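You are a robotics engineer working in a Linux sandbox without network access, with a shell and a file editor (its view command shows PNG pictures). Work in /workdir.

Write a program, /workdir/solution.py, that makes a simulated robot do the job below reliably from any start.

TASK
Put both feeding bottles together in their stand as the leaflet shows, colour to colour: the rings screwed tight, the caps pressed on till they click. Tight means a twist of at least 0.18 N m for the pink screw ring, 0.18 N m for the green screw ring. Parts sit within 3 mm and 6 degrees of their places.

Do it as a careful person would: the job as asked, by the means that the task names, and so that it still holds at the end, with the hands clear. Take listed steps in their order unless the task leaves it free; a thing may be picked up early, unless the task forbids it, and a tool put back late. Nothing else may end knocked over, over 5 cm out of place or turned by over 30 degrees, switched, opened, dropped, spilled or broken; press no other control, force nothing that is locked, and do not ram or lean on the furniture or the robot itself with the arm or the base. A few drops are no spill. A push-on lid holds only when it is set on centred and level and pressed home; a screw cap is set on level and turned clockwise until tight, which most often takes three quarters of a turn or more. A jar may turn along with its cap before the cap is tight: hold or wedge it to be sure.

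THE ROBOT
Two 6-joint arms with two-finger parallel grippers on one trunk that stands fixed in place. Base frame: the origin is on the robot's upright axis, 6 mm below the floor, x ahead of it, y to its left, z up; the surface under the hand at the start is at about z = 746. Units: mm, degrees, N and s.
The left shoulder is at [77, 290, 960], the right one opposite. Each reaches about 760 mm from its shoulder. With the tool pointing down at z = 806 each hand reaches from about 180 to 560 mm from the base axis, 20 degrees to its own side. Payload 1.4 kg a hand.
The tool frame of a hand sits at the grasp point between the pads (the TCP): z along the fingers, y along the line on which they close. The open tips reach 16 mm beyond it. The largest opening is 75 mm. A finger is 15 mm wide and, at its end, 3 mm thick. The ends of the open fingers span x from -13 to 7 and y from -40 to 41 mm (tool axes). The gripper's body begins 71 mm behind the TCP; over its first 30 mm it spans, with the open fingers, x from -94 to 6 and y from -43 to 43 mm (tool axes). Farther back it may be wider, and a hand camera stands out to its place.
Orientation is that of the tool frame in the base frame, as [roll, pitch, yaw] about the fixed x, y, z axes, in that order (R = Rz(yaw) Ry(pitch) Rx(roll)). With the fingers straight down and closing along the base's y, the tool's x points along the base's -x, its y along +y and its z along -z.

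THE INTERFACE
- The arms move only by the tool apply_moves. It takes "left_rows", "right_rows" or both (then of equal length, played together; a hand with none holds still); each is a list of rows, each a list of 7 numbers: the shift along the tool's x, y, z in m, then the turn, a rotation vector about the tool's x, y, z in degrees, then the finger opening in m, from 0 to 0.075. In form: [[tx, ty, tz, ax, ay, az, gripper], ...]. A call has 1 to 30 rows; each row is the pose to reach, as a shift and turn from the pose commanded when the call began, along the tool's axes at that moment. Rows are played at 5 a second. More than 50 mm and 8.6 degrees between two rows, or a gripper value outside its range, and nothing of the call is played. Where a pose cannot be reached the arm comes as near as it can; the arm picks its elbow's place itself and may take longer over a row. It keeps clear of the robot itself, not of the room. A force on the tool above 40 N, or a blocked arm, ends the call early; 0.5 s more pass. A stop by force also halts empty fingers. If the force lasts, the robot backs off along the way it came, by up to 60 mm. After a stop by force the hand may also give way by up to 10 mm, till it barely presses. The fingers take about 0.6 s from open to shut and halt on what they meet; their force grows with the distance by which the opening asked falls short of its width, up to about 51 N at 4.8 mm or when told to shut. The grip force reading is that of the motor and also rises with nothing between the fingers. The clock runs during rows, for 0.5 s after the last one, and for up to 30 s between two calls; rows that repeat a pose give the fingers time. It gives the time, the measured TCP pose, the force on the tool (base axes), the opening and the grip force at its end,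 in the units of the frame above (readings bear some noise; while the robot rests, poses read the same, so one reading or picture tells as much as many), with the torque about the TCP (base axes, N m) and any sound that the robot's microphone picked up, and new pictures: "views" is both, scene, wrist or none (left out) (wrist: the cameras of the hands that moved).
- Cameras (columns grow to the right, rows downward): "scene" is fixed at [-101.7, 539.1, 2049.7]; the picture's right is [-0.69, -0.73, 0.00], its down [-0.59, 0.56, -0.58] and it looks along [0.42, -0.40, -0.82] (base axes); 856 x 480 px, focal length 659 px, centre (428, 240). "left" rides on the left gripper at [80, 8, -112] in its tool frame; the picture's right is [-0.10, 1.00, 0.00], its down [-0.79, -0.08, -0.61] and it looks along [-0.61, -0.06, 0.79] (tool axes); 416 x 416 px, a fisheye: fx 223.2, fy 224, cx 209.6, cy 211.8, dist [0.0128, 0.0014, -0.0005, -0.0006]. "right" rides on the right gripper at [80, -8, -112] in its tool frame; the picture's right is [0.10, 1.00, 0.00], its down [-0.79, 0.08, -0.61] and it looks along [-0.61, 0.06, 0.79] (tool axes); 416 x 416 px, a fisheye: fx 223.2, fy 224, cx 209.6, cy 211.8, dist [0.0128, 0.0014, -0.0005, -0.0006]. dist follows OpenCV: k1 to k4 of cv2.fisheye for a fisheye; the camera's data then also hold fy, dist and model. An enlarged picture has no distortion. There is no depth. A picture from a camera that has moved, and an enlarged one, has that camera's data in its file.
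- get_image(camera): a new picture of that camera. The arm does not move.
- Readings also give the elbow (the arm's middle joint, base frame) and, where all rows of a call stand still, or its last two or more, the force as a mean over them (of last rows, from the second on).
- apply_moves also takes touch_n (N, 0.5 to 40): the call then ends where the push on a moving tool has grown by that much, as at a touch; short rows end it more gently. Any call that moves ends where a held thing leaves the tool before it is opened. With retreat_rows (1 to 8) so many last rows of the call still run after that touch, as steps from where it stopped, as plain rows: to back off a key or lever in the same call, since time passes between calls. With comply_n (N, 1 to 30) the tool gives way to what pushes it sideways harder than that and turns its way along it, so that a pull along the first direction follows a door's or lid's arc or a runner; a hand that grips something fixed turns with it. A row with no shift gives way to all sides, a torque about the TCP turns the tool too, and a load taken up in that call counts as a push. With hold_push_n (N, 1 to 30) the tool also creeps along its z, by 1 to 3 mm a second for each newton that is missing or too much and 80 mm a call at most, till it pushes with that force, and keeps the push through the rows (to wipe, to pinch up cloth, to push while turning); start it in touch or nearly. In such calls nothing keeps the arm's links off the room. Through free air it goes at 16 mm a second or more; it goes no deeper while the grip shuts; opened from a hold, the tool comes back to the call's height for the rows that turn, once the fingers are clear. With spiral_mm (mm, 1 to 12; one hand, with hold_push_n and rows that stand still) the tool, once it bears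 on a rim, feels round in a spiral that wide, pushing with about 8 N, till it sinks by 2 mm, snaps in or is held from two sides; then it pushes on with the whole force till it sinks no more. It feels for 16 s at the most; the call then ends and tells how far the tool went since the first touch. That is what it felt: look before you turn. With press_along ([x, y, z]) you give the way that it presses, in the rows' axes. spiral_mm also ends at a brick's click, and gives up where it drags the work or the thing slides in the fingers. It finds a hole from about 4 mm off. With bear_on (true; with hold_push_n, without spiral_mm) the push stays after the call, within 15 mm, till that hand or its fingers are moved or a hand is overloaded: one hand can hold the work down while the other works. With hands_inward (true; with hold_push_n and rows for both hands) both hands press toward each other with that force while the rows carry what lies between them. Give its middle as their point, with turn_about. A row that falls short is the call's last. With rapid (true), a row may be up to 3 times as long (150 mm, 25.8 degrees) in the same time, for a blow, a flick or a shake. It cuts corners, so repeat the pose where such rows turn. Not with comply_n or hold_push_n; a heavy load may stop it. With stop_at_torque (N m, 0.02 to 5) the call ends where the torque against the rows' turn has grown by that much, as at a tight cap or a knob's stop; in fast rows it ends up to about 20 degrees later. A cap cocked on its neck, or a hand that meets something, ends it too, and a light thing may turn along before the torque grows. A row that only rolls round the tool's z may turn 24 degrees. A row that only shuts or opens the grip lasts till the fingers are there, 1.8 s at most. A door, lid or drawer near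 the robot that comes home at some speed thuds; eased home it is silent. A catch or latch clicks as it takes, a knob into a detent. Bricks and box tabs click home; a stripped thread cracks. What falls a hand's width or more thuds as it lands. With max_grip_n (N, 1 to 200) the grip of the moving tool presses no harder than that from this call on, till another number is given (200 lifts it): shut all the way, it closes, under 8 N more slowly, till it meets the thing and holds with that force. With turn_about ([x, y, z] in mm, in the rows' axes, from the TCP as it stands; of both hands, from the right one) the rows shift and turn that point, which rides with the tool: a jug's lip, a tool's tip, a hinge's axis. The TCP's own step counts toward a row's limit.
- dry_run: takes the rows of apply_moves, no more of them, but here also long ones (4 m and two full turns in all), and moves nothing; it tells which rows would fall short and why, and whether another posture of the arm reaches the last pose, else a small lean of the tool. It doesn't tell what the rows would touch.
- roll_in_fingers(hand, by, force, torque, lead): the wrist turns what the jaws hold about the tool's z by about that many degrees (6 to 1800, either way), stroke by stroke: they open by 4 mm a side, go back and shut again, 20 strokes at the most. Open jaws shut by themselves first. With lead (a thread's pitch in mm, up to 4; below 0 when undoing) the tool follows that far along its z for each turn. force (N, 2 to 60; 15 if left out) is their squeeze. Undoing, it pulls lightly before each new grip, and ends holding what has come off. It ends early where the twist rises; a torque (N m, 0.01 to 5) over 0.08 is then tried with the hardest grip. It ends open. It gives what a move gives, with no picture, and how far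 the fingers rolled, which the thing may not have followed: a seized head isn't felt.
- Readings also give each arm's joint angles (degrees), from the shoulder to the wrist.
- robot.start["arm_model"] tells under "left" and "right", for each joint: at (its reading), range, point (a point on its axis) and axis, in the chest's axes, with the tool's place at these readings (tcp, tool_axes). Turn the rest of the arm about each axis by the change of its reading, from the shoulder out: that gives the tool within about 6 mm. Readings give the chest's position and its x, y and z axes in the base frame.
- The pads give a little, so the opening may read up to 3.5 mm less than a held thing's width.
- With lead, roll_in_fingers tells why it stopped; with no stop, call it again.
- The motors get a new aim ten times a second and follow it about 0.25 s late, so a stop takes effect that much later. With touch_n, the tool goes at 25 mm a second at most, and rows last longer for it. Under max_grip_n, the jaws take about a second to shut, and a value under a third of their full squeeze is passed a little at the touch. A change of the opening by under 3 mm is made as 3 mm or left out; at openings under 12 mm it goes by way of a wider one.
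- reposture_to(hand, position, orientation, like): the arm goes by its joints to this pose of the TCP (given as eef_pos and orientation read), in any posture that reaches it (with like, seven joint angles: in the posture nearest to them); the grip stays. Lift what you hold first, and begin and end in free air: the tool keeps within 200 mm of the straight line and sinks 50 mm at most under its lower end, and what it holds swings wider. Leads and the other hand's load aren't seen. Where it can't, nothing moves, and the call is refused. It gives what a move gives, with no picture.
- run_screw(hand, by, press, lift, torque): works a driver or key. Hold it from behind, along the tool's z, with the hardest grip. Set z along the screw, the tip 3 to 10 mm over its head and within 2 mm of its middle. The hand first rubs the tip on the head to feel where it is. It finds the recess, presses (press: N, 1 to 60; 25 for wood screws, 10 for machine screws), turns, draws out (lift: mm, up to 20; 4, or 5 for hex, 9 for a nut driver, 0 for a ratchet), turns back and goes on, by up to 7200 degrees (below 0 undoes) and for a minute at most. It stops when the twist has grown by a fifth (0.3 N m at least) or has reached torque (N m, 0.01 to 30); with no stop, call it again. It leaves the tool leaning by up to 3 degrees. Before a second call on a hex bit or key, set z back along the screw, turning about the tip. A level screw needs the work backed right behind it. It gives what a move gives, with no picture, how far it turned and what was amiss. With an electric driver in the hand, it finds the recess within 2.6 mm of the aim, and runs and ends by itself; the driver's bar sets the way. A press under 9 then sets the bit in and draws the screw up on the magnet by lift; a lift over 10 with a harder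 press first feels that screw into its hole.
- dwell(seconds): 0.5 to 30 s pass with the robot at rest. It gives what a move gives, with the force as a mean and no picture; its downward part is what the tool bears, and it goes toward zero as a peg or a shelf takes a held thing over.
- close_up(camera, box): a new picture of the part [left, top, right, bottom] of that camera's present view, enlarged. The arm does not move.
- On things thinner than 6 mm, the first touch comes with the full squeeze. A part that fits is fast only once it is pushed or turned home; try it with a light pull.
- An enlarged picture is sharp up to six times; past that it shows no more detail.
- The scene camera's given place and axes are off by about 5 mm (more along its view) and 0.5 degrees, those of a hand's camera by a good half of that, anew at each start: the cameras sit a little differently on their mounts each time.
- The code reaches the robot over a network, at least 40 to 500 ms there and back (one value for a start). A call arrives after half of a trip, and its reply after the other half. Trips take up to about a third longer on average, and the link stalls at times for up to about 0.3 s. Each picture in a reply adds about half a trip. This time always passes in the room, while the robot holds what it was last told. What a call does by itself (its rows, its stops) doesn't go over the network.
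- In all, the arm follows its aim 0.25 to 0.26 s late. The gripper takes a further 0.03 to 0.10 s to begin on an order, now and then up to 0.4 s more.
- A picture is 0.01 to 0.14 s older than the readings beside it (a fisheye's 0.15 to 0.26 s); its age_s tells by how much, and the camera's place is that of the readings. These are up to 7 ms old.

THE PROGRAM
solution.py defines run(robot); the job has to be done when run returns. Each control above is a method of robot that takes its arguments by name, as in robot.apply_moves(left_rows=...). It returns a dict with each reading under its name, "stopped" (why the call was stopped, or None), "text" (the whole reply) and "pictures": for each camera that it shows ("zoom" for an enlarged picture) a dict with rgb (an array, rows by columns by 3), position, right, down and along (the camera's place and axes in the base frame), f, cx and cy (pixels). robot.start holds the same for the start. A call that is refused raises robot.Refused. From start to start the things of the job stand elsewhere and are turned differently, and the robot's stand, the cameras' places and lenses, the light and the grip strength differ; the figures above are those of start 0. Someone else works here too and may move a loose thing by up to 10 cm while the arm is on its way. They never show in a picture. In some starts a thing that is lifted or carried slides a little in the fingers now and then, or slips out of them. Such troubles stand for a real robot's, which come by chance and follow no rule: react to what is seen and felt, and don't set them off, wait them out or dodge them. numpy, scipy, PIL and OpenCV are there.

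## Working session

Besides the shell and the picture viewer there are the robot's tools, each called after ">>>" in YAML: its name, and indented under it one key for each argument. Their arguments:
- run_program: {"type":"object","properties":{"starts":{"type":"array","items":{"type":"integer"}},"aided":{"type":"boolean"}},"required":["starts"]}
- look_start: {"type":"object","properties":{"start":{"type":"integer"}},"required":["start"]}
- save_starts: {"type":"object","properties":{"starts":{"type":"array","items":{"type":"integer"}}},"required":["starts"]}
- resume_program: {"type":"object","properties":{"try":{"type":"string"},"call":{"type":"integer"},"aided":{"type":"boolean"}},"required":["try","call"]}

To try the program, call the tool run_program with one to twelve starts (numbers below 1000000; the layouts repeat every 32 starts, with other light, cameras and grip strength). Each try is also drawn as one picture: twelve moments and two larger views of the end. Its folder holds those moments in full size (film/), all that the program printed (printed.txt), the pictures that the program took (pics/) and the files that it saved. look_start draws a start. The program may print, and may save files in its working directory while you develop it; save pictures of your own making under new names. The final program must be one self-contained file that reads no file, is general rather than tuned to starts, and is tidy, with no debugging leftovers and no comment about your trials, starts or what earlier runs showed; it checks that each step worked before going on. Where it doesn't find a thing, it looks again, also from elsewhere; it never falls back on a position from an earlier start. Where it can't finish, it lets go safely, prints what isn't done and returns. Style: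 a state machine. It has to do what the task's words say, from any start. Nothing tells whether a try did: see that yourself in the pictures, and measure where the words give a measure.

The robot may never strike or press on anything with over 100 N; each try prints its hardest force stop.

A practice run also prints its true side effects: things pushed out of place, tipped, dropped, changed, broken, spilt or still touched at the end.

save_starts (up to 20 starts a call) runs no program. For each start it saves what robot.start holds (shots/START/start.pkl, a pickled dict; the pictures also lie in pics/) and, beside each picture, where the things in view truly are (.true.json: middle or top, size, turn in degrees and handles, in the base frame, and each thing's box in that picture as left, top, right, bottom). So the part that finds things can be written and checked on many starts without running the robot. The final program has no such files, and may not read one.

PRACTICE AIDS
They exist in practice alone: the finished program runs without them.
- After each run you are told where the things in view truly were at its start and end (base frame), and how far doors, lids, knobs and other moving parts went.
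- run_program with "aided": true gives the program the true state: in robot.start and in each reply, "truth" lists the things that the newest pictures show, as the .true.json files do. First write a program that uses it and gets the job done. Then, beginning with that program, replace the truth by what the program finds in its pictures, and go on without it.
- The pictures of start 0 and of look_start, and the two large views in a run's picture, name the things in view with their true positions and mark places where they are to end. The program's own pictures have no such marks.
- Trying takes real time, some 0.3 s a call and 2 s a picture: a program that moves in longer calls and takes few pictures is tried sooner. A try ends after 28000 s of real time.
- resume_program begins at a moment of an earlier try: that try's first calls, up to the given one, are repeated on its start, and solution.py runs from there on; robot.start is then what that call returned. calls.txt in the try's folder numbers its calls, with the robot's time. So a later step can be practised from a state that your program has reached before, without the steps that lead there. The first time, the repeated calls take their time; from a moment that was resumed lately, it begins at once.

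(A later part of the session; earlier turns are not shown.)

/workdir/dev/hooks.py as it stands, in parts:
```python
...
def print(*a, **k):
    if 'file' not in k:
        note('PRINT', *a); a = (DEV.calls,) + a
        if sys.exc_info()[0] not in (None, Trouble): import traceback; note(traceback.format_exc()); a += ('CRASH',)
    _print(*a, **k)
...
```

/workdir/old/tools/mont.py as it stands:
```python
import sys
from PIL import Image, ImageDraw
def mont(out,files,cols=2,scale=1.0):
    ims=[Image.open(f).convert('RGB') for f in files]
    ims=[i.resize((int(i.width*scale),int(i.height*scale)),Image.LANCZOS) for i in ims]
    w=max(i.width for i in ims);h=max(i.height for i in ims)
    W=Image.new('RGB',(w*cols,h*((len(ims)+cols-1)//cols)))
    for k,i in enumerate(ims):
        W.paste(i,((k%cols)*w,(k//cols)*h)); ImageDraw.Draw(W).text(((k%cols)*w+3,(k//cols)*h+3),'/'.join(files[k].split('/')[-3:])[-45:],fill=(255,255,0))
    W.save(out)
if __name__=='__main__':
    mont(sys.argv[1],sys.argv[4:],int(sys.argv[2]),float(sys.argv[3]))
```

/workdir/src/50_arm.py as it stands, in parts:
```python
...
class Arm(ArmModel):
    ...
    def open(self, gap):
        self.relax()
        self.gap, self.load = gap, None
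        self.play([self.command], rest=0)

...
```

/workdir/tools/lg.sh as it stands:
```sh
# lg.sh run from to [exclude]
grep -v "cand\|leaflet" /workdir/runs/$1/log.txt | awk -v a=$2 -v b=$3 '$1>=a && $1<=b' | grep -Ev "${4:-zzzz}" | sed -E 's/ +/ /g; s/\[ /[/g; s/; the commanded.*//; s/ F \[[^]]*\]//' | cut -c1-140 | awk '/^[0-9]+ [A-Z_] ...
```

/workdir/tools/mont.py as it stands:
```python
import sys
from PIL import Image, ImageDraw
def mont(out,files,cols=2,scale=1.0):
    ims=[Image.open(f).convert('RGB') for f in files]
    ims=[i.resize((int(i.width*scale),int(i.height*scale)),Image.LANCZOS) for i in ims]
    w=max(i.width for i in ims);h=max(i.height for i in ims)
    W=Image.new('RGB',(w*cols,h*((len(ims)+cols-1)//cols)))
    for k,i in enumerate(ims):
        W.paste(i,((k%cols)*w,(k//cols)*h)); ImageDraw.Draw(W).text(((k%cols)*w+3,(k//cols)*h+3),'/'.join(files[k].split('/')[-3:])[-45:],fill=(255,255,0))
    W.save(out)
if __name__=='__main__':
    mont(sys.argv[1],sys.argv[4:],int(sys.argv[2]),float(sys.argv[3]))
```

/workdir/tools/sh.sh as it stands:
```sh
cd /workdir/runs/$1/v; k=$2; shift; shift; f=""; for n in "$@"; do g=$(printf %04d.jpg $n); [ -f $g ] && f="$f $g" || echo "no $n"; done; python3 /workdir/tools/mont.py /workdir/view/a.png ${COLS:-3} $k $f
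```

>>> run_program:
  starts: [300,301,302,303,304,305,306,307,308,309,310,311]
  aided: true

```text
start 300: the program ran to its end; ended at 1121 s after 553 calls; force stops 0; side effects: none; picture: runs/052_start300/film.png
truly, at the start (base frame, mm): beech bottle stand middle [476.0, -7.0, 768.0], turned -95.0 degrees; pink feeding bottle middle [496.0, -167.0, 813.0], turned -94.0 degrees; blue vent tube middle [721.0, 301.0, 762.0], turned -53.0 degrees; amber teat middle [283.0, -130.0, 770.0], turned 81.0 degrees; green feeding bottle middle [315.0, 57.0, 813.0], turned 69.0 degrees; blue vent tube middle [396.0, 287.0, 762.0], turned 41.0 degrees; amber teat middle [409.0, 186.0, 770.0], turned 64.0 degrees; pink screw ring middle [576.0, 141.0, 762.0], turned -109.0 degrees; pink teat cap middle [601.0, -177.0, 775.0], turned -81.0 degrees; green screw ring middle [629.0, -48.0, 762.0], turned 52.0 degrees; green teat cap middle [559.0, -303.0, 775.0], turned 49.0 degrees; white draining block middle [556.0, 306.0, 768.0], turned -92.0 degrees
truly, at the end (base frame, mm): beech bottle stand middle [473.0, -7.0, 768.0], turned -95.0 degrees; pink feeding bottle middle [478.0, 44.0, 821.0], turned -178.0 degrees; blue vent tube middle [477.0, 43.0, 842.0], turned -53.0 degrees; amber teat middle [478.0, 43.0, 910.0], turned 61.0 degrees; green feeding bottle middle [468.0, -58.0, 821.0], turned -133.0 degrees; blue vent tube middle [468.0, -59.0, 842.0], turned -24.0 degrees; amber teat middle [468.0, -59.0, 910.0], turned -71.0 degrees; pink screw ring middle [478.0, 44.0, 883.0], turned 13.0 degrees; pink teat cap middle [478.0, 44.0, 913.0], turned -46.0 degrees; green screw ring middle [468.0, -58.0, 883.0], turned 111.0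 degrees; green teat cap middle [468.0, -58.0, 913.0], turned 84.0 degrees; white draining block middle [556.0, 306.0, 768.0], turned -92.0 degrees
553 Both bottles are put together in their stand.

start 301: the program ran to its end; ended at 943 s after 491 calls; force stops 0; side effects: none; picture: runs/052_start301/film.png
truly, at the start (base frame, mm): beech bottle stand middle [343.0, 109.0, 766.0], turned 92.0 degrees; pink feeding bottle middle [652.0, -206.0, 811.0], turned 85.0 degrees; blue vent tube middle [268.0, 306.0, 760.0], turned 125.0 degrees; amber teat middle [331.0, -140.0, 768.0], turned 50.0 degrees; green feeding bottle middle [499.0, 103.0, 811.0], turned 48.0 degrees; blue vent tube middle [397.0, 351.0, 760.0], turned 8.0 degrees; amber teat middle [586.0, 379.0, 768.0], turned -163.0 degrees; pink screw ring middle [429.0, 183.0, 760.0], turned 94.0 degrees; pink teat cap middle [530.0, -202.0, 773.0], turned 76.0 degrees; green screw ring middle [442.0, -200.0, 760.0], turned -93.0 degrees; green teat cap middle [488.0, -17.0, 773.0], turned 140.0 degrees; white draining block middle [472.0, 447.0, 766.0], turned -84.0 degrees; leaflet middle [718.0, 81.0, 881.0], turned -82.0 degrees
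truly, at the end (base frame, mm): beech bottle stand middle [341.0, 110.0, 766.0], turned 92.0 degrees; pink feeding bottle middle [342.0, 58.0, 819.0], turned 66.0 degrees; blue vent tube middle [339.0, 162.0, 840.0], turned -91.0 degrees; green feeding bottle middle [339.0, 162.0, 819.0], turned -50.0 degrees; blue vent tube middle [342.0, 59.0, 840.0], turned 8.0 degrees; pink screw ring middle [342.0, 58.0, 882.0], turned -173.0 degrees; pink teat cap middle [342.0, 58.0, 912.0], turned 118.0 degrees; green screw ring middle [339.0, 162.0, 882.0], turned 45.0 degrees; green teat cap middle [339.0, 162.0, 912.0], turned 142.0 degrees; white draining block middle [472.0, 447.0, 766.0], turned -84.0 degrees
491 Both bottles are put together in their stand.

start 302: the program ran to its end; ended at 1271 s after 639 calls; force stops 0; side effects: none; picture: runs/052_start302/film.png
truly, at the start (base frame, mm): beech bottle stand middle [526.0, 43.0, 754.0], turned 97.0 degrees; pink feeding bottle middle [414.0, -90.0, 799.0], turned 101.0 degrees; blue vent tube middle [533.0, 369.0, 748.0], turned -170.0 degrees; amber teat middle [462.0, -242.0, 756.0], turned -120.0 degrees; green feeding bottle middle [279.0, 85.0, 799.0], turned 77.0 degrees; blue vent tube middle [523.0, 233.0, 748.0], turned -30.0 degrees; amber teat middle [419.0, 222.0, 756.0], turned -43.0 degrees; pink screw ring middle [397.0, 73.0, 747.0], turned 141.0 degrees; pink teat cap middle [607.0, -342.0, 761.0], turned 79.0 degrees; green screw ring middle [643.0, -139.0, 747.0], turned 126.0 degrees; green teat cap middle [421.0, -358.0, 761.0], turned -156.0 degrees; white draining block middle [453.0, 374.0, 754.0], turned -78.0 degrees
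truly, at the end (base frame, mm): beech bottle stand middle [525.0, 41.0, 754.0], turned 97.0 degrees; pink feeding bottle middle [531.0, -10.0, 807.0], turned 37.0 degrees; blue vent tube middle [518.0, 92.0, 828.0], turned -74.0 degrees; green feeding bottle middle [518.0, 93.0, 807.0], turned -70.0 degrees; blue vent tube middle [531.0, -10.0, 828.0], turned -138.0 degrees; pink screw ring middle [531.0, -10.0, 869.0], turned 138.0 degrees; pink teat cap middle [531.0, -10.0, 899.0], turned 138.0 degrees; green screw ring middle [518.0, 93.0, 869.0], turned 89.0 degrees; green teat cap middle [518.0, 93.0, 899.0], turned -58.0 degrees; white draining block middle [453.0, 374.0, 754.0], turned -78.0 degrees
115 lift: stopped in row 7 (right hand): the held thing left the tool; the commanded pose is now the measured one
200 check: the amber teat does not sit in its place
213 lift: stopped in row 8 (right hand): the held thing left the tool; the commanded pose is now the measured one
639 Both bottles are put together in their stand.

start 303: the program ran to its end; ended at 1008 s after 558 calls; force stops 0; side effects: none; picture: runs/052_start303/film.png
truly, at the start (base frame, mm): beech bottle stand middle [428.0, 101.0, 751.0], turned -83.0 degrees; pink feeding bottle middle [596.0, -66.0, 796.0], turned 75.0 degrees; blue vent tube middle [388.0, 383.0, 745.0], turned -159.0 degrees; amber teat middle [329.0, 88.0, 753.0], turned -175.0 degrees; green feeding bottle middle [564.0, 295.0, 796.0], turned 8.0 degrees; blue vent tube middle [362.0, 279.0, 745.0], turned -95.0 degrees; amber teat middle [525.0, 204.0, 753.0], turned -77.0 degrees; pink screw ring middle [270.0, 418.0, 745.0], turned 145.0 degrees; pink teat cap middle [510.0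, -168.0, 758.0], turned 85.0 degrees; green screw ring middle [441.0, -85.0, 745.0], turned -64.0 degrees; green teat cap middle [554.0, 80.0, 758.0], turned 132.0 degrees; white draining block middle [497.0, 411.0, 751.0], turned -86.0 degrees
truly, at the end (base frame, mm): beech bottle stand middle [425.0, 102.0, 751.0], turned -84.0 degrees; pink feeding bottle middle [418.0, 153.0, 804.0], turned 14.0 degrees; blue vent tube middle [431.0, 51.0, 825.0], turned -44.0 degrees; green feeding bottle middle [430.0, 51.0, 804.0], turned 141.0 degrees; blue vent tube middle [418.0, 153.0, 825.0], turned -44.0 degrees; pink screw ring middle [418.0, 153.0, 866.0], turned 130.0 degrees; pink teat cap middle [418.0, 153.0, 896.0], turned 172.0 degrees; green screw ring middle [430.0, 51.0, 866.0], turned -50.0 degrees; green teat cap middle [430.0, 51.0, 896.0], turned 156.0 degrees; white draining block middle [497.0, 411.0, 751.0], turned -86.0 degrees
558 Both bottles are put together in their stand.

start 304: the program ran to its end; ended at 1012 s after 518 calls; force stops 0; side effects: none; picture: runs/052_start304/film.png
truly, at the start (base frame, mm): beech bottle stand middle [405.0, 27.0, 751.0], turned -134.0 degrees; pink feeding bottle middle [440.0, -265.0, 796.0], turned 43.0 degrees; blue vent tube middle [452.0, 416.0, 746.0], turned -16.0 degrees; amber teat middle [525.0, -360.0, 753.0], turned -15.0 degrees; green feeding bottle middle [461.0, 229.0, 796.0], turned -179.0 degrees; blue vent tube middle [594.0, -89.0, 746.0], turned -80.0 degrees; amber teat middle [431.0, 300.0, 753.0], turned 81.0 degrees; pink screw ring middle [646.0, 198.0, 745.0], turned -176.0 degrees; pink teat cap middle [321.0, -280.0, 758.0], turned -162.0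 degrees; green screw ring middle [318.0, -159.0, 745.0], turned -50.0 degrees; green teat cap middle [555.0, -214.0, 758.0], turned -146.0 degrees
truly, at the end (base frame, mm): beech bottle stand middle [403.0, 29.0, 751.0], turned -134.0 degrees; pink feeding bottle middle [438.0, 66.0, 804.0], turned -165.0 degrees; blue vent tube middle [367.0, -9.0, 825.0], turned -35.0 degrees; green feeding bottle middle [367.0, -9.0, 804.0], turned 91.0 degrees; blue vent tube middle [439.0, 66.0, 825.0], turned -104.0 degrees; pink screw ring middle [438.0, 66.0, 867.0], turned 180.0 degrees; pink teat cap middle [438.0, 66.0, 897.0], turned -166.0 degrees; green screw ring middle [367.0, -9.0, 867.0], turned 105.0 degrees; green teat cap middle [367.0, -9.0, 897.0], turned -105.0 degrees
86 lift: stopped in row 6 (right hand): the held thing left the tool; the commanded pose is now the measured one
518 Both bottles are put together in their stand.

start 305: the program ran to its end; ended at 914 s after 496 calls; force stops 0; side effects: none; picture: runs/052_start305/film.png
truly, at the start (base frame, mm): beech bottle stand middle [440.0, 94.0, 751.0], turned 15.0 degrees; pink feeding bottle middle [431.0, -45.0, 796.0], turned -162.0 degrees; blue vent tube middle [469.0, 410.0, 746.0], turned 56.0 degrees; amber teat middle [638.0, -267.0, 753.0], turned 144.0 degrees; green feeding bottle middle [416.0, 202.0, 796.0], turned 158.0 degrees; blue vent tube middle [264.0, 231.0, 745.0], turned 99.0 degrees; amber teat middle [197.0, 133.0, 753.0], turned -49.0 degrees; pink screw ring middle [300.0, 326.0, 745.0], turned -38.0 degrees; pink teat cap middle [409.0, -295.0, 758.0], turned -30.0 degrees; green screw ring middle [291.0, 63.0, 745.0], turned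 14.0 degrees; green teat cap middle [557.0, -123.0, 758.0], turned -85.0 degrees; white draining block middle [381.0, 386.0, 751.0], turned -75.0 degrees; leaflet middle [690.0, 37.0, 866.0], turned -77.0 degrees
truly, at the end (base frame, mm): beech bottle stand middle [441.0, 93.0, 751.0], turned 13.0 degrees; pink feeding bottle middle [389.0, 82.0, 804.0], turned 138.0 degrees; blue vent tube middle [389.0, 82.0, 825.0], turned 74.0 degrees; green feeding bottle middle [491.0, 106.0, 804.0], turned 28.0 degrees; blue vent tube middle [491.0, 106.0, 825.0], turned -84.0 degrees; pink screw ring middle [389.0, 82.0, 867.0], turned -51.0 degrees; pink teat cap middle [389.0, 82.0, 896.0], turned 64.0 degrees; green screw ring middle [491.0, 105.0, 867.0], turned -172.0 degrees; green teat cap middle [491.0, 105.0, 896.0], turned -71.0 degrees; white draining block middle [381.0, 386.0, 751.0], turned -75.0 degrees
496 Both bottles are put together in their stand.

start 306: the program ran to its end; ended at 1098 s after 563 calls; force stops 0; side effects: none; picture: runs/052_start306/film.png
truly, at the start (base frame, mm): beech bottle stand middle [426.0, -56.0, 752.0], turned 44.0 degrees; pink feeding bottle middle [515.0, -336.0, 797.0], turned 34.0 degrees; blue vent tube middle [280.0, 226.0, 746.0], turned 8.0 degrees; amber teat middle [358.0, -229.0, 754.0], turned 102.0 degrees; green feeding bottle middle [448.0, 103.0, 797.0], turned -92.0 degrees; blue vent tube middle [380.0, 299.0, 746.0], turned 113.0 degrees; amber teat middle [253.0, -16.0, 754.0], turned -31.0 degrees; pink screw ring middle [417.0, 185.0, 746.0], turned 37.0 degrees; pink teat cap middle [389.0, -348.0, 759.0], turned -106.0 degrees; green screw ring middle [410.0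, -429.0, 746.0], turned 147.0 degrees; green teat cap middle [541.0, -220.0, 759.0], turned 85.0 degrees; white draining block middle [506.0, 230.0, 752.0], turned -89.0 degrees; leaflet middle [690.0, 52.0, 867.0], turned -101.0 degrees
truly, at the end (base frame, mm): beech bottle stand middle [424.0, -56.0, 752.0], turned 44.0 degrees; pink feeding bottle middle [386.0, -91.0, 805.0], turned -26.0 degrees; blue vent tube middle [386.0, -92.0, 826.0], turned -9.0 degrees; amber teat middle [460.0, -20.0, 894.0], turned 60.0 degrees; green feeding bottle middle [461.0, -20.0, 805.0], turned 157.0 degrees; blue vent tube middle [460.0, -20.0, 826.0], turned -110.0 degrees; amber teat middle [386.0, -92.0, 894.0], turned 172.0 degrees; pink screw ring middle [386.0, -91.0, 868.0], turned 131.0 degrees; pink teat cap middle [386.0, -91.0, 898.0], turned -1.0 degrees; green screw ring middle [461.0, -20.0, 868.0], turned -156.0 degrees; green teat cap middle [461.0, -20.0, 898.0], turned 69.0 degrees; white draining block middle [506.0, 230.0, 752.0], turned -89.0 degrees
428 clamp: the right arm fell short
563 Both bottles are put together in their stand.

start 307: the program ran to its end; ended at 1053 s after 558 calls; force stops 0; side effects: none; picture: runs/052_start307/film.png
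truly, at the start (base frame, mm): beech bottle stand middle [534.0, -12.0, 758.0], turned 114.0 degrees; pink feeding bottle middle [615.0, 222.0, 803.0], turned -160.0 degrees; blue vent tube middle [625.0, 431.0, 753.0], turned -99.0 degrees; amber teat middle [505.0, -220.0, 760.0], turned 129.0 degrees; green feeding bottle middle [424.0, 138.0, 803.0], turned 8.0 degrees; blue vent tube middle [412.0, 295.0, 752.0], turned 177.0 degrees; amber teat middle [329.0, 247.0, 760.0], turned 96.0 degrees; pink screw ring middle [392.0, 432.0, 752.0], turned 121.0 degrees; pink teat cap middle [518.0, -327.0, 765.0], turned 72.0 degrees; green screw ring middle [393.0, -227.0, 752.0], turned -179.0 degrees; green teat cap middle [649.0, -227.0, 765.0], turned -120.0 degrees; white draining block middle [496.0, 408.0, 758.0], turned -82.0 degrees
truly, at the end (base frame, mm): beech bottle stand middle [533.0, -11.0, 758.0], turned 114.0 degrees; pink feeding bottle middle [555.0, -60.0, 811.0], turned -35.0 degrees; blue vent tube middle [512.0, 37.0, 832.0], turned -172.0 degrees; green feeding bottle middle [511.0, 36.0, 811.0], turned 169.0 degrees; blue vent tube middle [554.0, -60.0, 832.0], turned -127.0 degrees; pink screw ring middle [555.0, -60.0, 874.0], turned 20.0 degrees; pink teat cap middle [555.0, -60.0, 903.0], turned 57.0 degrees; green screw ring middle [511.0, 36.0, 874.0], turned -104.0 degrees; green teat cap middle [511.0, 36.0, 903.0], turned -107.0 degrees; white draining block middle [496.0, 408.0, 758.0], turned -82.0 degrees
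558 Both bottles are put together in their stand.

start 308: the program ran to its end; ended at 1102 s after 643 calls; force stops 0; side effects: none; picture: runs/052_start308/film.png
truly, at the start (base frame, mm): beech bottle stand middle [433.0, -161.0, 750.0], turned -15.0 degrees; pink feeding bottle middle [513.0, -490.0, 795.0], turned -156.0 degrees; blue vent tube middle [523.0, 5.0, 745.0], turned 53.0 degrees; amber teat middle [631.0, -194.0, 752.0], turned 13.0 degrees; green feeding bottle middle [449.0, 222.0, 795.0], turned 125.0 degrees; blue vent tube middle [692.0, 267.0, 745.0], turned 57.0 degrees; amber teat middle [403.0, 147.0, 752.0], turned -4.0 degrees; pink screw ring middle [489.0, 93.0, 744.0], turned 43.0 degrees; pink teat cap middle [548.0, -306.0, 757.0], turned -144.0 degrees; green screw ring middle [353.0, -290.0, 744.0], turned -147.0 degrees; green teat cap middle [611.0, -107.0, 757.0], turned -75.0 degrees; white draining block middle [593.0, 201.0, 750.0], turned -93.0 degrees
truly, at the end (base frame, mm): beech bottle stand middle [433.0, -161.0, 750.0], turned -15.0 degrees; pink feeding bottle middle [382.0, -148.0, 803.0], turned 77.0 degrees; blue vent tube middle [383.0, -148.0, 824.0], turned -104.0 degrees; amber teat middle [382.0, -148.0, 892.0], turned -155.0 degrees; green feeding bottle middle [484.0, -173.0, 803.0], turned -142.0 degrees; blue vent tube middle [484.0, -173.0, 824.0], turned -12.0 degrees; amber teat middle [483.0, -173.0, 892.0], turned 151.0 degrees; pink screw ring middle [382.0, -148.0, 866.0], turned 96.0 degrees; pink teat cap middle [382.0, -148.0, 896.0], turned -115.0 degrees; green screw ring middle [484.0, -173.0, 866.0], turned -26.0 degrees; green teat cap middle [484.0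, -173.0, 896.0], turned -40.0 degrees
270 lower: the pink ring does not go down into its place
643 Both bottles are put together in their stand.

start 309: the program ran to its end; ended at 1249 s after 534 calls; force stops 0; side effects: none; picture: runs/052_start309/film.png
truly, at the start (base frame, mm): beech bottle stand middle [362.0, 121.0, 753.0], turned -81.0 degrees; pink feeding bottle middle [271.0, -34.0, 798.0], turned -79.0 degrees; blue vent tube middle [499.0, 465.0, 748.0], turned 53.0 degrees; amber teat middle [172.0, 118.0, 755.0], turned -90.0 degrees; green feeding bottle middle [489.0, 46.0, 798.0], turned 23.0 degrees; blue vent tube middle [386.0, 328.0, 748.0], turned 16.0 degrees; amber teat middle [343.0, 593.0, 755.0], turned 153.0 degrees; pink screw ring middle [259.0, 330.0, 747.0], turned 134.0 degrees; pink teat cap middle [492.0, -42.0, 760.0], turned -72.0 degrees; green screw ring middle [228.0, 158.0, 747.0], turned 105.0 degrees; green teat cap middle [587.0, -98.0, 760.0], turned -84.0 degrees; white draining block middle [341.0, 436.0, 753.0], turned -75.0 degrees; leaflet middle [654.0, 192.0, 868.0], turned -79.0 degrees
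truly, at the end (base frame, mm): beech bottle stand middle [360.0, 122.0, 753.0], turned -81.0 degrees; pink feeding bottle middle [350.0, 173.0, 806.0], turned -164.0 degrees; blue vent tube middle [350.0, 173.0, 827.0], turned -16.0 degrees; green feeding bottle middle [368.0, 70.0, 806.0], turned -24.0 degrees; pink screw ring middle [350.0, 173.0, 869.0], turned 103.0 degrees; pink teat cap middle [350.0, 173.0, 899.0], turned -63.0 degrees; green screw ring middle [368.0, 70.0, 869.0], turned 171.0 degrees; green teat cap middle [368.0, 70.0, 899.0], turned -56.0 degrees; white draining block middle [341.0, 437.0, 753.0], turned -75.0 degrees
224 pick: the amber teat is no longer in front of the fingers
534 Both bottles are put together in their stand.

start 310: the program ran to its end; ended at 1119 s after 621 calls; force stops 0; side effects: none; picture: runs/052_start310/film.png
truly, at the start (base frame, mm): beech bottle stand middle [507.0, -104.0, 755.0], turned -19.0 degrees; pink feeding bottle middle [645.0, -319.0, 800.0], turned -110.0 degrees; blue vent tube middle [456.0, 166.0, 749.0], turned -136.0 degrees; amber teat middle [747.0, -340.0, 757.0], turned -127.0 degrees; green feeding bottle middle [466.0, 287.0, 800.0], turned 29.0 degrees; blue vent tube middle [708.0, 202.0, 749.0], turned 85.0 degrees; amber teat middle [422.0, 51.0, 757.0], turned -27.0 degrees; pink screw ring middle [508.0, 59.0, 748.0], turned -145.0 degrees; pink teat cap middle [543.0, -313.0, 762.0], turned 79.0 degrees; green screw ring middle [343.0, -423.0, 748.0], turned -150.0 degrees; green teat cap middle [668.0, 11.0, 762.0], turned 119.0 degrees; white draining block middle [611.0, 241.0, 755.0], turned -96.0 degrees
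truly, at the end (base frame, mm): beech bottle stand middle [507.0, -105.0, 755.0], turned -20.0 degrees; pink feeding bottle middle [458.0, -88.0, 808.0], turned 171.0 degrees; blue vent tube middle [458.0, -88.0, 829.0], turned -167.0 degrees; amber teat middle [556.0, -121.0, 897.0], turned 127.0 degrees; green feeding bottle middle [556.0, -121.0, 808.0], turned -104.0 degrees; blue vent tube middle [556.0, -121.0, 829.0], turned -15.0 degrees; pink screw ring middle [458.0, -88.0, 870.0], turned -89.0 degrees; pink teat cap middle [458.0, -88.0, 900.0], turned 110.0 degrees; green screw ring middle [556.0, -121.0, 870.0], turned -13.0 degrees; green teat cap middle [556.0, -121.0, 900.0], turned 99.0 degrees
621 Both bottles are put together in their stand.

start 311: the program ran to its end; ended at 1093 s after 611 calls; force stops 0; side effects: none; picture: runs/052_start311/film.png
truly, at the start (base frame, mm): beech bottle stand middle [516.0, -57.0, 757.0], turned 7.0 degrees; pink feeding bottle middle [498.0, -311.0, 802.0], turned 163.0 degrees; blue vent tube middle [331.0, 12.0, 751.0], turned -122.0 degrees; amber teat middle [494.0, -399.0, 759.0], turned -164.0 degrees; green feeding bottle middle [627.0, -185.0, 802.0], turned 171.0 degrees; blue vent tube middle [339.0, 160.0, 751.0], turned 162.0 degrees; amber teat middle [571.0, 161.0, 759.0], turned 54.0 degrees; pink screw ring middle [370.0, -89.0, 751.0], turned -167.0 degrees; pink teat cap middle [405.0, -240.0, 764.0], turned 49.0 degrees; green screw ring middle [312.0, -253.0, 751.0], turned -93.0 degrees; green teat cap middle [483.0, -206.0, 764.0], turned -81.0 degrees; white draining block middle [435.0, 233.0, 757.0], turned -77.0 degrees
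truly, at the end (base frame, mm): beech bottle stand middle [516.0, -57.0, 757.0], turned 7.0 degrees; pink feeding bottle middle [466.0, -63.0, 810.0], turned 60.0 degrees; blue vent tube middle [568.0, -49.0, 831.0], turned 57.0 degrees; amber teat middle [466.0, -63.0, 899.0], turned 56.0 degrees; green feeding bottle middle [568.0, -49.0, 810.0], turned 74.0 degrees; blue vent tube middle [466.0, -63.0, 831.0], turned -76.0 degrees; amber teat middle [568.0, -49.0, 899.0], turned -44.0 degrees; pink screw ring middle [466.0, -63.0, 872.0], turned -86.0 degrees; pink teat cap middle [466.0, -63.0, 902.0], turned 27.0 degrees; green screw ring middle [568.0, -49.0, 872.0], turned 33.0 degrees; green teat cap middle [568.0, -49.0, 902.0], turned -114.0 degrees; clear dome cover middle [257.0, 828.0, 788.0], turned -77.0 degrees; white draining block middle [435.0, 233.0, 757.0], turned -77.0 degrees
611 Both bottles are put together in their stand.
```

```bash
cd /workdir && bash tools/lg.sh 052_start306 424 436 'miss wood|cand' | cut -c1-260; echo ....; bash tools/lg.sh 052_start308 232 285 'miss wood|cand|line' | cut -c1-150; echo ....; bash tools/lg.sh 052_start302 188 203 'miss wood|cand|line' | cut -c1-150
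```

```text
424 in hand True green bottle 0.90 1.00 0 [-0.2 0.2 -0.4 -0.1 -0.5 0.1] err [-0.6 0.3 -0.2] tilt 26/26
427 settle [2.7 -1. -0.1 0.6 -0.3 0. ] -> [2.7 -1. -0.1 0.6 -0.3 0. ] 0
428 !! apply_moves ['right hand out of reach, approached as far as the arm can: row 4 (row 4: the arm would meet the other arm; short by 7.0
428 PRINT clamp: the right arm fell short
RECOVER 430 line [-0.9 1.6 -2.3 -0.2 -0. 0.1] 74.9
CARRY 
....
233 saw r pink bottle 0.85 1.00 s2 [381.2 -149.6 803.6] err [-0.8 -0.6 0.6] tilt 0/0
233 in hand True pink ring 0.99 0.65 0 [-0.1 -0.3 -0. -0. -0.2 0. ] err [-1.7 -0.4 0.4] tilt 0/0
234 settle [0.9 -0.1 7.3 0.2 -0.2 -0. ] -> [0.3 -0.4 -0.6 -0.1 0.7 0.6] 1
LOWER 237 settle [0.3 -0.4 10.4 -0.1 0.7 0.6] -> [-0.9 1.5 5.8 0.5 1.3 1.8] 3
ALIGN 239 saw r pink bottle 0.86 1.00 s5 [381.2 -149.8 803.6] err [-0.8 -0.8 0.6] tilt 0/0
239 in hand True pink ring 0.97 0.61 0 [0.2 0.1 0.2 -0. -0.2 0. ] err [-0.6 -1.5 0.8] tilt 1/1
243 settle [-2.2 0.2 5.6 0.3 0.7 -0. ] -> [0.3 -0.6 -1.3 -0.1 0.8 0.4] 4
LOWER 246 settle [0.3 -0.6 9.7 -0.1 0.8 0.4] -> [1.5 3.7 4.5 0.7 0.7 1.9] 3
ALIGN 248 saw r pink bottle 0.86 1.00 s2 [381.3 -150. 803.6] err [-0.7 -1. 0.6] tilt 0/0
248 in hand True pink ring 0.98 0.66 0 [-0.1 -0.1 -0.1 0. -2.8 -0. ] err [-0.5 -1.2 0.1] tilt 3/4
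250 settle [-0.6 -1.3 7.7 3.1 0.9 -0.2] -> [0.1 -0.9 -0.2 1. 0.8 0.8] 2
LOWER 253 settle [0.1 -0.9 10.8 1. 0.8 0.8] -> [3. 2.4 5.5 1. 0.3 1.8] 3
ALIGN 255 saw r pink bottle 0.84 1.00 s2 [381.4 -150.1 803.7] err [-0.6 -1.1 0.7] tilt 0/0
255 in hand True pink ring 0.90 0.65 0 [0. 0.2 -0.1 0.1 -1. -0.1] err [-0.8 -0.8 0.6] tilt 1/1
257 settle [-1.8 2.3 7.3 1.2 0.7 0.2] -> [0.6 -0.3 0.3 -0.1 0.6 0.7] 2
LOWER 260 settle [0.6 -0.3 11.3 -0.1 0.6 0.7] -> [0.9 0.4 3.8 -0.1 1.2 1.7] 3
ALIGN 262 saw r pink bottle 0.82 1.00 s1 [381.5 -150.1 803.7] err [-0.5 -1.1 0.7] tilt 0/0
262 in hand True pink ring 0.99 0.64 0 [-0. -0.1 -0.3 -0.1 -4.4 0. ] err [-1.3 -1.1 -0.2] tilt 5/6
266 settle [-0.2 0.6 6.3 4.4 1.4 0.2] -> [0. 0.1 0.5 0.4 0.7 0.2] 4
267 saw r pink bottle 0.84 1.00 s3 [381.4 -150. 803.6] err [-0.6 -1. 0.6] tilt 0/0
267 in hand True pink ring 0.86 0.51 0 [-0.1 -0.1 -0.1 0.1 0.8 -0. ] err [-0.9 -0.4 -0.2] tilt 1/1
267 settle [0.2 -0.1 0.6 -0.4 0.4 0.2] -> [0.2 -0.1 0.6 -0.4 0.4 0.2] 0
LOWER 270 settle [0.2 -0.1 11.6 -0.4 0.4 0.2] -> [1.8 1.6 4.2 -0.6 0.9 0.9] 3
270 PRINT lower: the pink ring does not go down into its place
RECOVER CARRY 275 in hand True pink ring 0.94 0.65 0 [-0. 0.3 -0.1 0. 1.1 -0. ] err [-1.3 -0.3 0.8] tilt 1/1
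275 settle [-0.1 -0.9 1.2 -0.5 -0.3 -0. ] -> [-0.1 -0.9 1.2 -0.5 -0.3 -0. ] 0
ALIGN 277 saw r pink bottle 0.83 1.00 s1 [381.7 -149.4 803.7] err [-1.3 -1.4 0.7] tilt 0/0
277 in hand True pink ring 0.93 0.65 0 [0.1 0. 0.1 0. 0.3 -0. ] err [-1.6 -0.4 -0.1] tilt 1/1
279 settle [1.6 -0.2 6.7 -0.7 -0.5 -0.1] -> [0.4 -0.2 0.6 -0.8 0.5 0.1] 2
LOWER 282 settle [0.4 -0.2 11.6 -0.8 0.5 0.1] -> [0.7 1.5 4.4 -0.5 1. 1.7] 3
ALIGN 284 saw r pink bottle 0.83 1.00 s4 [381.7 -149.6 803.7] err [-1.3 -1.6 0.7] tilt 0/0
284 in hand True pink ring 0.94 0.65 0 [-0.1 -0.2 -0.1 -0.1 -0.9 0. ] err [-0.6 -1.2 0.3] tilt 1/1
....
190 in hand True amber teat 0.91 0.55 2 [-0.9 -2.2 0.2 -0.4 -2.5 0.1] err [-5.8 0.7 0.2] tilt 3/0
190 settle [1.2 -0.4 -2.8 -0.4 -2.5 0.2] -> [1.2 -0.4 -2.8 -0.4 -2.5 0.2] 0
ALIGN 192 saw l green bottle 0.87 1.00 s8 [515.8 93.9 806.8] err [-4.2 -0.1 -0.2] tilt 0/0
192 in hand True amber teat 0.95 0.59 2 [0.3 -0. 0.9 -0.3 -0.1 0.1] err [-6. -0.3 1.2] tilt 0/3
194 settle [-0.2 -2.5 3.4 0.3 0.1 -0.1] -> [0.7 -0. 1.4 0.3 0.3 0.3] 2
LOWER 197 settle [0.7 -0. 10.4 0.3 0.3 0.3] -> [1.1 -0.9 0.6 0.5 0.9 -0.3] 3
197 settle [1.1 -0.9 0.6 0.5 0.9 -0.3] -> [1.1 -0.9 0.6 0.5 0.9 -0.3] 0
RELEASE CHECK 200 saw l green bottle 0.86 1.00 s2 [513. 93.3 806.8] err [-7. -0.7 -0.2] tilt 0/0
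200 saw l amber teat 0.90 1.00 s0 [511. 95.4 899.4] err [-10. 0.4 3.4] tilt 1/0
200 find_at True amber teat ['0.90 1.00', '0.90 1.00'] [-1.9 2.1 3.6 -0.3 -0.7 -0. ]
200 LOST amber teat
200 PRINT check: the amber teat does not sit in its place
RECOVER CHOOSE SEARCH 203 saw l amber teat 0.96 1.00 s0 [516.7 96. 896.2] err [-4.3 1. 0.2] tilt 0/0
203 find_at True amber teat ['0.96 1.00', '0.96 1.00'] [1.4 2. 0.3 -0.4 -0.2 -0. ]
CHOOSE 203 PICK right amber teat to pink bottle cost 2 alpha 35 h 16 [17. 38. 22. -75. -31. -63.] 
```

```bash
cd /workdir && cat src/50*.py
```

```text
# ---------------------------------------------------------------- moving an arm

class Trouble(Exception):
    """A step did not work as planned."""


class Arm(ArmModel):
    """Moves a soft arm with friction: each joint is commanded ahead of where it is to be."""
    # How far each joint trails its command (degrees): by dry friction, and by friction and droop for each N m of weight.
    DRY_FRICTION = np.array([0.43, 0.37, 0.6, 1.17, 0.98, 0.82])
    LOAD_FRICTION = np.array([0, 0.128, 0.066, 0.15, 0.6, 0])
    DROOP = np.array([0, 0.026, 0.04, 0.2, 0.2, 0])
    STIFFNESS = np.radians([80, 80, 80, 10, 10, 10])
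    SWEEP = np.array([7.0, 7.0, 6.0, 4.5, 4.0, 3.5])
    ERROR_WEIGHTS = np.array([1, 1, 0.45, 0.5, 0.5, 0.3])
    STICTION = np.array([[0.08, 0.35, 0.1, 0.3, 0.08, 0.05], [0.07, 0.05, -0.15, 0, 0.1, 0.05]])

    def __init__(self, name, body):
        super().__init__(name)
        self.body = body
        self.stiction = self.STICTION.copy()
        self.read(body.robot.start)
        self.command, self.gap, self.in_step = self.readings, WIDE_OPEN, True
        self.width, self.way_out = 0.0, None

    def read(self, reply):
        joints = reply[f"{self.name}_joint angles"]
        readings = np.array([-self.side * joints[0], joints[1], joints[3] - 90, joints[4] - 90,
                             self.side * (joints[5] - 90), self.side * joints[6]])
        rotation = Rotation.from_euler("xyz", reply[f"{self.name}_orientation"], degrees=True).as_matrix()
        miss = step_between(self.shoulder @ tool_frame(readings), pose(rotation, reply[f"{self.name}_eef_pos"]))
        slopes = jacobian(readings)
        readings = readings + np.linalg.solve(slopes.T @ slopes + 2 * np.eye(6), slopes.T @ miss)
        self.ways = np.clip(self.ways + (readings - self.readings) / 0.12, -1, 1)
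        self.readings, self.torques, self.reply = readings, weight_torques(readings), reply
        self.opening = reply[f"{self.name}_grip_width"]
        self.wrench = np.r_[reply[f"{self.name}_wrist_force"], reply[f"{self.name}_torque"]]
        self.nudge(0)

    def play(self, commands, rest=1, **options):
        """Plays joint commands as rows, in as many calls as it takes."""
        steps = []
        for start, end in itertools.pairwise([self.command, *np.clip(commands, LOWEST, HIGHEST)]):
            step = step_between(tool_frame(start), tool_frame(end))
            steps.extend(np.linspace(start, end, int(max(norm(step[:3]) / 45, norm(step[3:]) / 8)) + 2)[1:])
        steps += steps[-1:] * rest
        while steps:
            moves = inverse(tool_frame(self.command)) @ tool_frame(np.array(steps[:30]))
            rows = [np.r_[move[:3, 3] / 1000, turn_of(move), self.gap / 1000].tolist() for move in moves]
            rows = list(itertools.takewhile(lambda row: norm(row[3:6]) < 165, rows))
            reply = self.body.call("apply_moves", **{f"{self.name}_rows": rows}, **options)
            self.command, steps = steps[len(rows) - 1], steps[len(rows):]
            if reply["stopped"]:
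                for arm in self.body.arms:
                    arm.command = arm.readings
                raise Trouble(reply["stopped"])
            if "out of reach" in reply["text"]:
                self.command, self.in_step = self.readings, False
                raise Trouble(f"the {self.name} arm fell short")

    def get_in_step(self):
        """Makes the commanded pose known again after rows that fell short."""
        if not self.in_step:
            try:
                self.body.call("reposture_to", hand=self.name, position=self.reply[f"{self.name}_eef_pos"],
                               orientation=self.reply[f"{self.name}_orientation"], like=self.reply[f"{self.name}_joint angles"])
            except Trouble:
                return
            self.command, self.in_step = self.readings, True

    def lag(self, readings):
        """How far ahead each joint has to be commanded to bear its weight, and how much more to get it moving."""
        torques = weight_torques(readings)
        return -self.DROOP * torques, self.DRY_FRICTION + self.LOAD_FRICTION * abs(torques)

    def follow(self, path, push=0.0, **options):
        """Goes through true joint angles, one set a row, while the tool pushes down with that force."""
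        ways, commands = np.zeros(6), []
        for start, end in itertools.pairwise([self.readings] + [self.readings_for(angles) for angles in path]):
            ways += np.minimum(abs(end - start) / 0.1, 1) * (np.sign(end - start) - ways)
            droop, friction = self.lag(end)
            pushing = joint_torques(end + self.errors[self.OFFSETS], np.r_[-push * Z, 0, 0, 0]) / self.STIFFNESS
            commands.append(end + droop + ways * friction + pushing)
        self.play(commands, **options)

    def travel(self, waypoints, pace=30):
        """Goes by way of sets of true joint angles, gently at both ends."""
        points, self.stiction = np.array([self.angles, *waypoints]), (self.stiction + self.STICTION) / 2
        lengths = np.r_[0, np.cumsum(norm(np.diff(points, axis=0) * self.SWEEP, axis=1))]
        count = int(lengths[-1] / pace) + 3
        gone = np.cumsum(np.minimum(np.minimum(np.arange(count), np.arange(count)[::-1]) + 0.7, 3))
        self.follow(np.array([np.interp(gone / gone[-1] * lengths[-1], lengths, joint) for joint in points.T]).T, rest=2)

    def line(self, *targets, pace=12):
        """Takes the tool straight from pose to pose, by about pace mm a row."""
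        path = []
        for start, end in itertools.pairwise([self.tool, *targets]):
            step = step_between(start, end)
            count = int(max(norm(step[:3]) / pace, norm(step[3:]) / 4)) + 2
            path += [nudged(start, step * share) for share in np.linspace(0, 1, count)[1:]]
        self.follow(self.angles_for(np.array(path)), rest=2)

    def settle(self, target, tolerance=1.0, point=np.zeros(3), tries=10):
        """Jogs the joints that help most till the tool, judged at a point in its frame, is at the target."""
        goal, joints, misses = self.angles_for(target), np.arange(6), []
        for _ in range(tries):
            slopes = self.ERROR_WEIGHTS[:, None] * (lever(self.tool[:3, :3] @ point) @ jacobian(self.angles))
            error, effects = slopes @ (goal - self.angles), (slopes ** 2).sum(axis=0)
            misses.append(norm(error))
            if misses[-1] < tolerance or (len(misses) > 4 and np.ptp(misses[-4:]) < 0.1 * misses[-1]):
                return
            jogs, before, (droop, friction) = [], self.readings, self.lag(self.readings)
            for chosen in list(itertools.product((0, 1), repeat=6))[1:]:
                used = slopes * chosen
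                jog = np.linalg.solve(used.T @ used + np.diag(0.02 * effects), used.T @ error)
                jogs.append((norm(used @ jog - error) ** 2 + effects * chosen @ (0.02 * jog ** 2 + (0.05 * friction) ** 2), jog))
            jog = min(jogs, key=lambda option: option[0])[1]
            ways, rising = np.sign(jog), np.int32(jog > 0)
            calm = before + droop + jog + 0.3 * ways * friction
            peak = before + droop + jog + ways * (friction + self.stiction[rising, joints])
            self.play([calm, peak, peak, calm], rest=0)
            learnt = self.stiction[rising, joints] + 0.7 * ways * (jog - self.readings + before)
            self.stiction[rising, joints] = np.clip(learnt, -0.7 * friction, friction)
            tolerance *= 1.06

    def relax(self):
        """Stops pushing on whatever the tool touches."""
        for _ in range(3):
            droop, friction = self.lag(self.readings)
            if np.any(abs(self.command - self.readings - droop) > 0.7 * friction):
                self.play(np.linspace(self.command, self.readings + droop, 3)[1:], rest=0)

    def shut(self, force):
        self.gap = 0.0
        self.play([self.command], max_grip_n=force)
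        self.width = self.opening

    def holds(self):
        """Whether the fingers are still about as far apart as when they shut on something."""
        return self.gap == 0 and self.opening > max(0.5 * self.width, 3)

    def take(self, thing):
        """Makes a thing the load; the pads have centred it and brought its axis into their plane."""
        hold = inverse(self.tool) @ thing.pose
        axis = unit(hold[:3, 2] * [1, 0, 1])
        origin = apply(about(PAD, swing(hold[:3, 2], axis)), hold[:3, 3])
        self.load, self.hold = thing, pose(np.c_[np.cross(Y, axis), Y, axis], origin * [1, 0, 1])
        thing.become(HELD)
        self.nudge(0)

    def open(self, gap):
        self.relax()
        self.gap, self.load = gap, None
        self.play([self.command], rest=0)

    def back_out(self):
        """Goes back the way it came to something."""
        way_out, self.way_out = self.way_out, None
        if way_out is not None:
            self.line(way_out)


class Body:
    """The robot with its two arms."""

    def __init__(self, robot):
        self.robot = robot
        self.arms = [Arm(name, self) for name in SIDES]
        self.sounds = []

    def call(self, control, **arguments):
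        try:
            reply = getattr(self.robot, control)(**arguments)
        except self.robot.Refused as refusal:
            raise Trouble(f"{control} was refused: {refusal}") from refusal
        if "left_eef_pos" in reply:
            for arm in self.arms:
                arm.read(reply)
        self.sounds += [line for line in reply["text"].splitlines() if line.startswith("heard")]
        return reply
```

```bash
cd /workdir && bash tools/lg.sh 052_start308 285 330 'miss wood|cand|line|saw r pink b' | cut -c1-130 | head -24; grep -E "saw . amber teat|saw . blue tube" runs/052_start308/log.txt | grep -E " (89[0-9]|82[0-9])\.[0-9 ]\]" | cut -c1-120; bash tools/sh.sh 052_start308 0.6 233 248 267
```

```text
287 settle [-0.6 1.3 8. 0.8 0.2 0.3] -> [0. -0.1 -1.2 0.1 0.9 0.5] 3
LOWER 290 settle [0. -0.1 9.8 0.1 0.9 0.5] -> [1.3 1.4 4.6 0.3 1.1 1.4] 3
ALIGN 292 in hand True pink ring 0.97 0.62 0 [-0.3 0.2 -0.4 -0. -2.7 0. ] err [-1.5 -0.5 -0.1] tilt 3/4
297 settle [-0. 0.2 10.5 3. 0.3 -0.1] -> [0.1 -0.5 -0.7 -0.1 0.7 0.1] 5
LOWER 300 settle [0.1 -0.5 10.3 -0.1 0.7 0.1] -> [1.2 1. 5. -0.1 0.7 1.5] 3
ALIGN 302 in hand True pink ring 0.94 0.58 0 [0.1 -0.3 -0.1 0.1 -1.9 -0. ] err [-0.4 -0.7 -0.4] tilt 2/2
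304 settle [-2.6 2. 6.2 1.9 1. 0.4] -> [0.6 -0.7 -0.5 0.4 0.8 0.6] 2
LOWER 307 settle [0.6 -0.7 10.5 0.4 0.8 0.6] -> [1.5 0.4 5.1 0.3 1.1 1.5] 3
ALIGN 309 in hand True pink ring 0.98 0.61 0 [-0.1 0. -0.2 0.2 -0.7 -0.1] err [-1.4 -0.5 0. ] tilt 1/1
312 settle [-1.8 0.2 7.7 1. 0.3 0.3] -> [-0.1 -0.3 -0.2 0.4 0.7 0.7] 3
LOWER 314 settle [-0.1 -0.3 10.8 0.4 0.7 0.7] -> [0.3 -0.2 -0.6 -0.1 1.9 0.9] 2
SCREW 316 follow [-0.7 -0.5 -1. -0.1 0.1 0. ] lead [0.2 0.8 2.3 -0.6 -1.5 -0.9] W [7.2 1.8 8.6 0.8 2. 1. ]
RELEASE CHECK 320 saw r pink ring 0.98 0.56 s0 [380.7 -149.1 871.1] err [-1.3 -1.1 1.1] tilt 0/0
320 find_at True pink ring ['0.98 0.56', '0.96 0.56'] [0.1 -0. 5.4 0.3 0.2 0. ]
CHOOSE 320 PICK right pink ring to pink bottle cost 6 alpha 30 h 12 [17. 22. 13. -35. 30. 88.] turned 8 proud 5.4
322 settle [-3.1 0.8 0.3 -0.4 0.3 0. ] -> [-3.1 0.8 0.3 -0.4 0.3 0. ] 0
324 saw r pink ring 0.98 0.64 s0 [381.1 -149.3 871.1] err [-0.9 -1.3 1.1] tilt 0/0
324 settle [-0. 0.5 1.1 -0.1 -0. 0.3] -> [-0. 0.5 1.1 -0.1 -0. 0.3] 0
325 shut 47.9
SCREW 327 follow [-0.3 -0.5 -3. 0. 0.3 0. ] lead [-0.6 3.4 0.2 0. 3.5 -0.9] W [-5. -2.7 8.8 -1.2 -1.9 1.4]
RELEASE CHECK 
127    saw l blue tube 0.99 0.68 s0 [ 379.6 -149.6  824.4] err [-2.4  0.4  0.4] tilt 1/0
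175    saw r blue tube 0.94 1.00 s0 [ 480.5 -177.9  824.4] err [-2.5 -2.9  0.4] tilt 0/0
198    saw r amber teat 1.00 1.00 s0 [ 480.1 -176.8  893.9] err [-1.9 -1.8  1.9] tilt 1/0
218    saw r amber teat 0.99 1.00 s0 [ 378.7 -149.6  893.7] err [-2.3 -0.6  1.7] tilt 1/0
```

View /workdir/view/a.png

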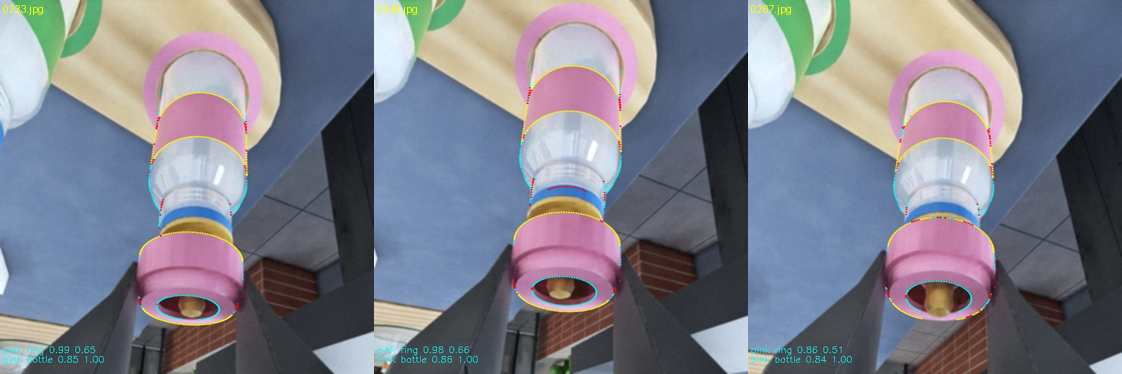

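```bash
cd /workdir && python3 - <<'E'
import re,glob,collections
C=collections.defaultdict(collections.Counter)
for f in sorted(glob.glob('runs/04[147]_*/log.txt')+glob.glob('runs/052_*/log.txt')):
    n=0
    for l in open(f):
        w=l.split()
        if len(w)<2: continue
        if w[1]=='PICK': kind=w[4]+('+b' if 'turned' in l else '');n=0
        if w[1]=='LOWER': n+=1
        if w[1]=='RELEASE' and n: C[kind][n]+=1
for k in C: print(k,sorted(C[k].items()))
E
grep -h "PRINT" runs/04[14]_*/log.txt runs/052_*/log.txt | cut -d' ' -f3- | sed -E 's/row [0-9]+//; s/(pink|green|left|right) //g' | cut -c1-70 | sort | uniq -c | sort -rn
```

```text
bottle [(1, 98), (2, 2)]
tube [(1, 92)]
teat [(1, 71), (2, 16), (3, 2), (5, 1)]
ring [(1, 58), (2, 8), (3, 17), (4, 1), (5, 1), (10, 1)]
ring+b [(1, 87)]
cap [(1, 77), (2, 3)]
     33 Both bottles are put together in their stand.
      7 choose: no way was found to handle a tube
      6 lift: stopped in  (hand): the held thing the tool; the commanded pose 
      3 check: the amber teat does not sit in its place
      2 clamp: the arm fell short
      2 clamp: stopped in  (hand): the held thing the tool; the commanded pose
      2 carry: the amber teat cannot be put down as it is held
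      1 pick: the fingers shut to 31.7 mm on the amber teat
      1 pick: the fingers shut to 31.4 mm on the amber teat
      1 pick: the amber teat is no longer in front of the fingers
      1 lower: the ring does not go down into its place
      1 check: the blue tube does not sit in its place
      1 carry: the amber teat or its place has shifted
      1 carry: stopped in  (hand): the held thing the tool; the commanded pose
      1 Not done: the tube step of the bottle, the teat step of the bottle, th
      1 Not done: the teat step of the bottle, the teat step of the bottle, th
      1 Not done: the bottle step of the bottle, the ring step of the bottle, 
```

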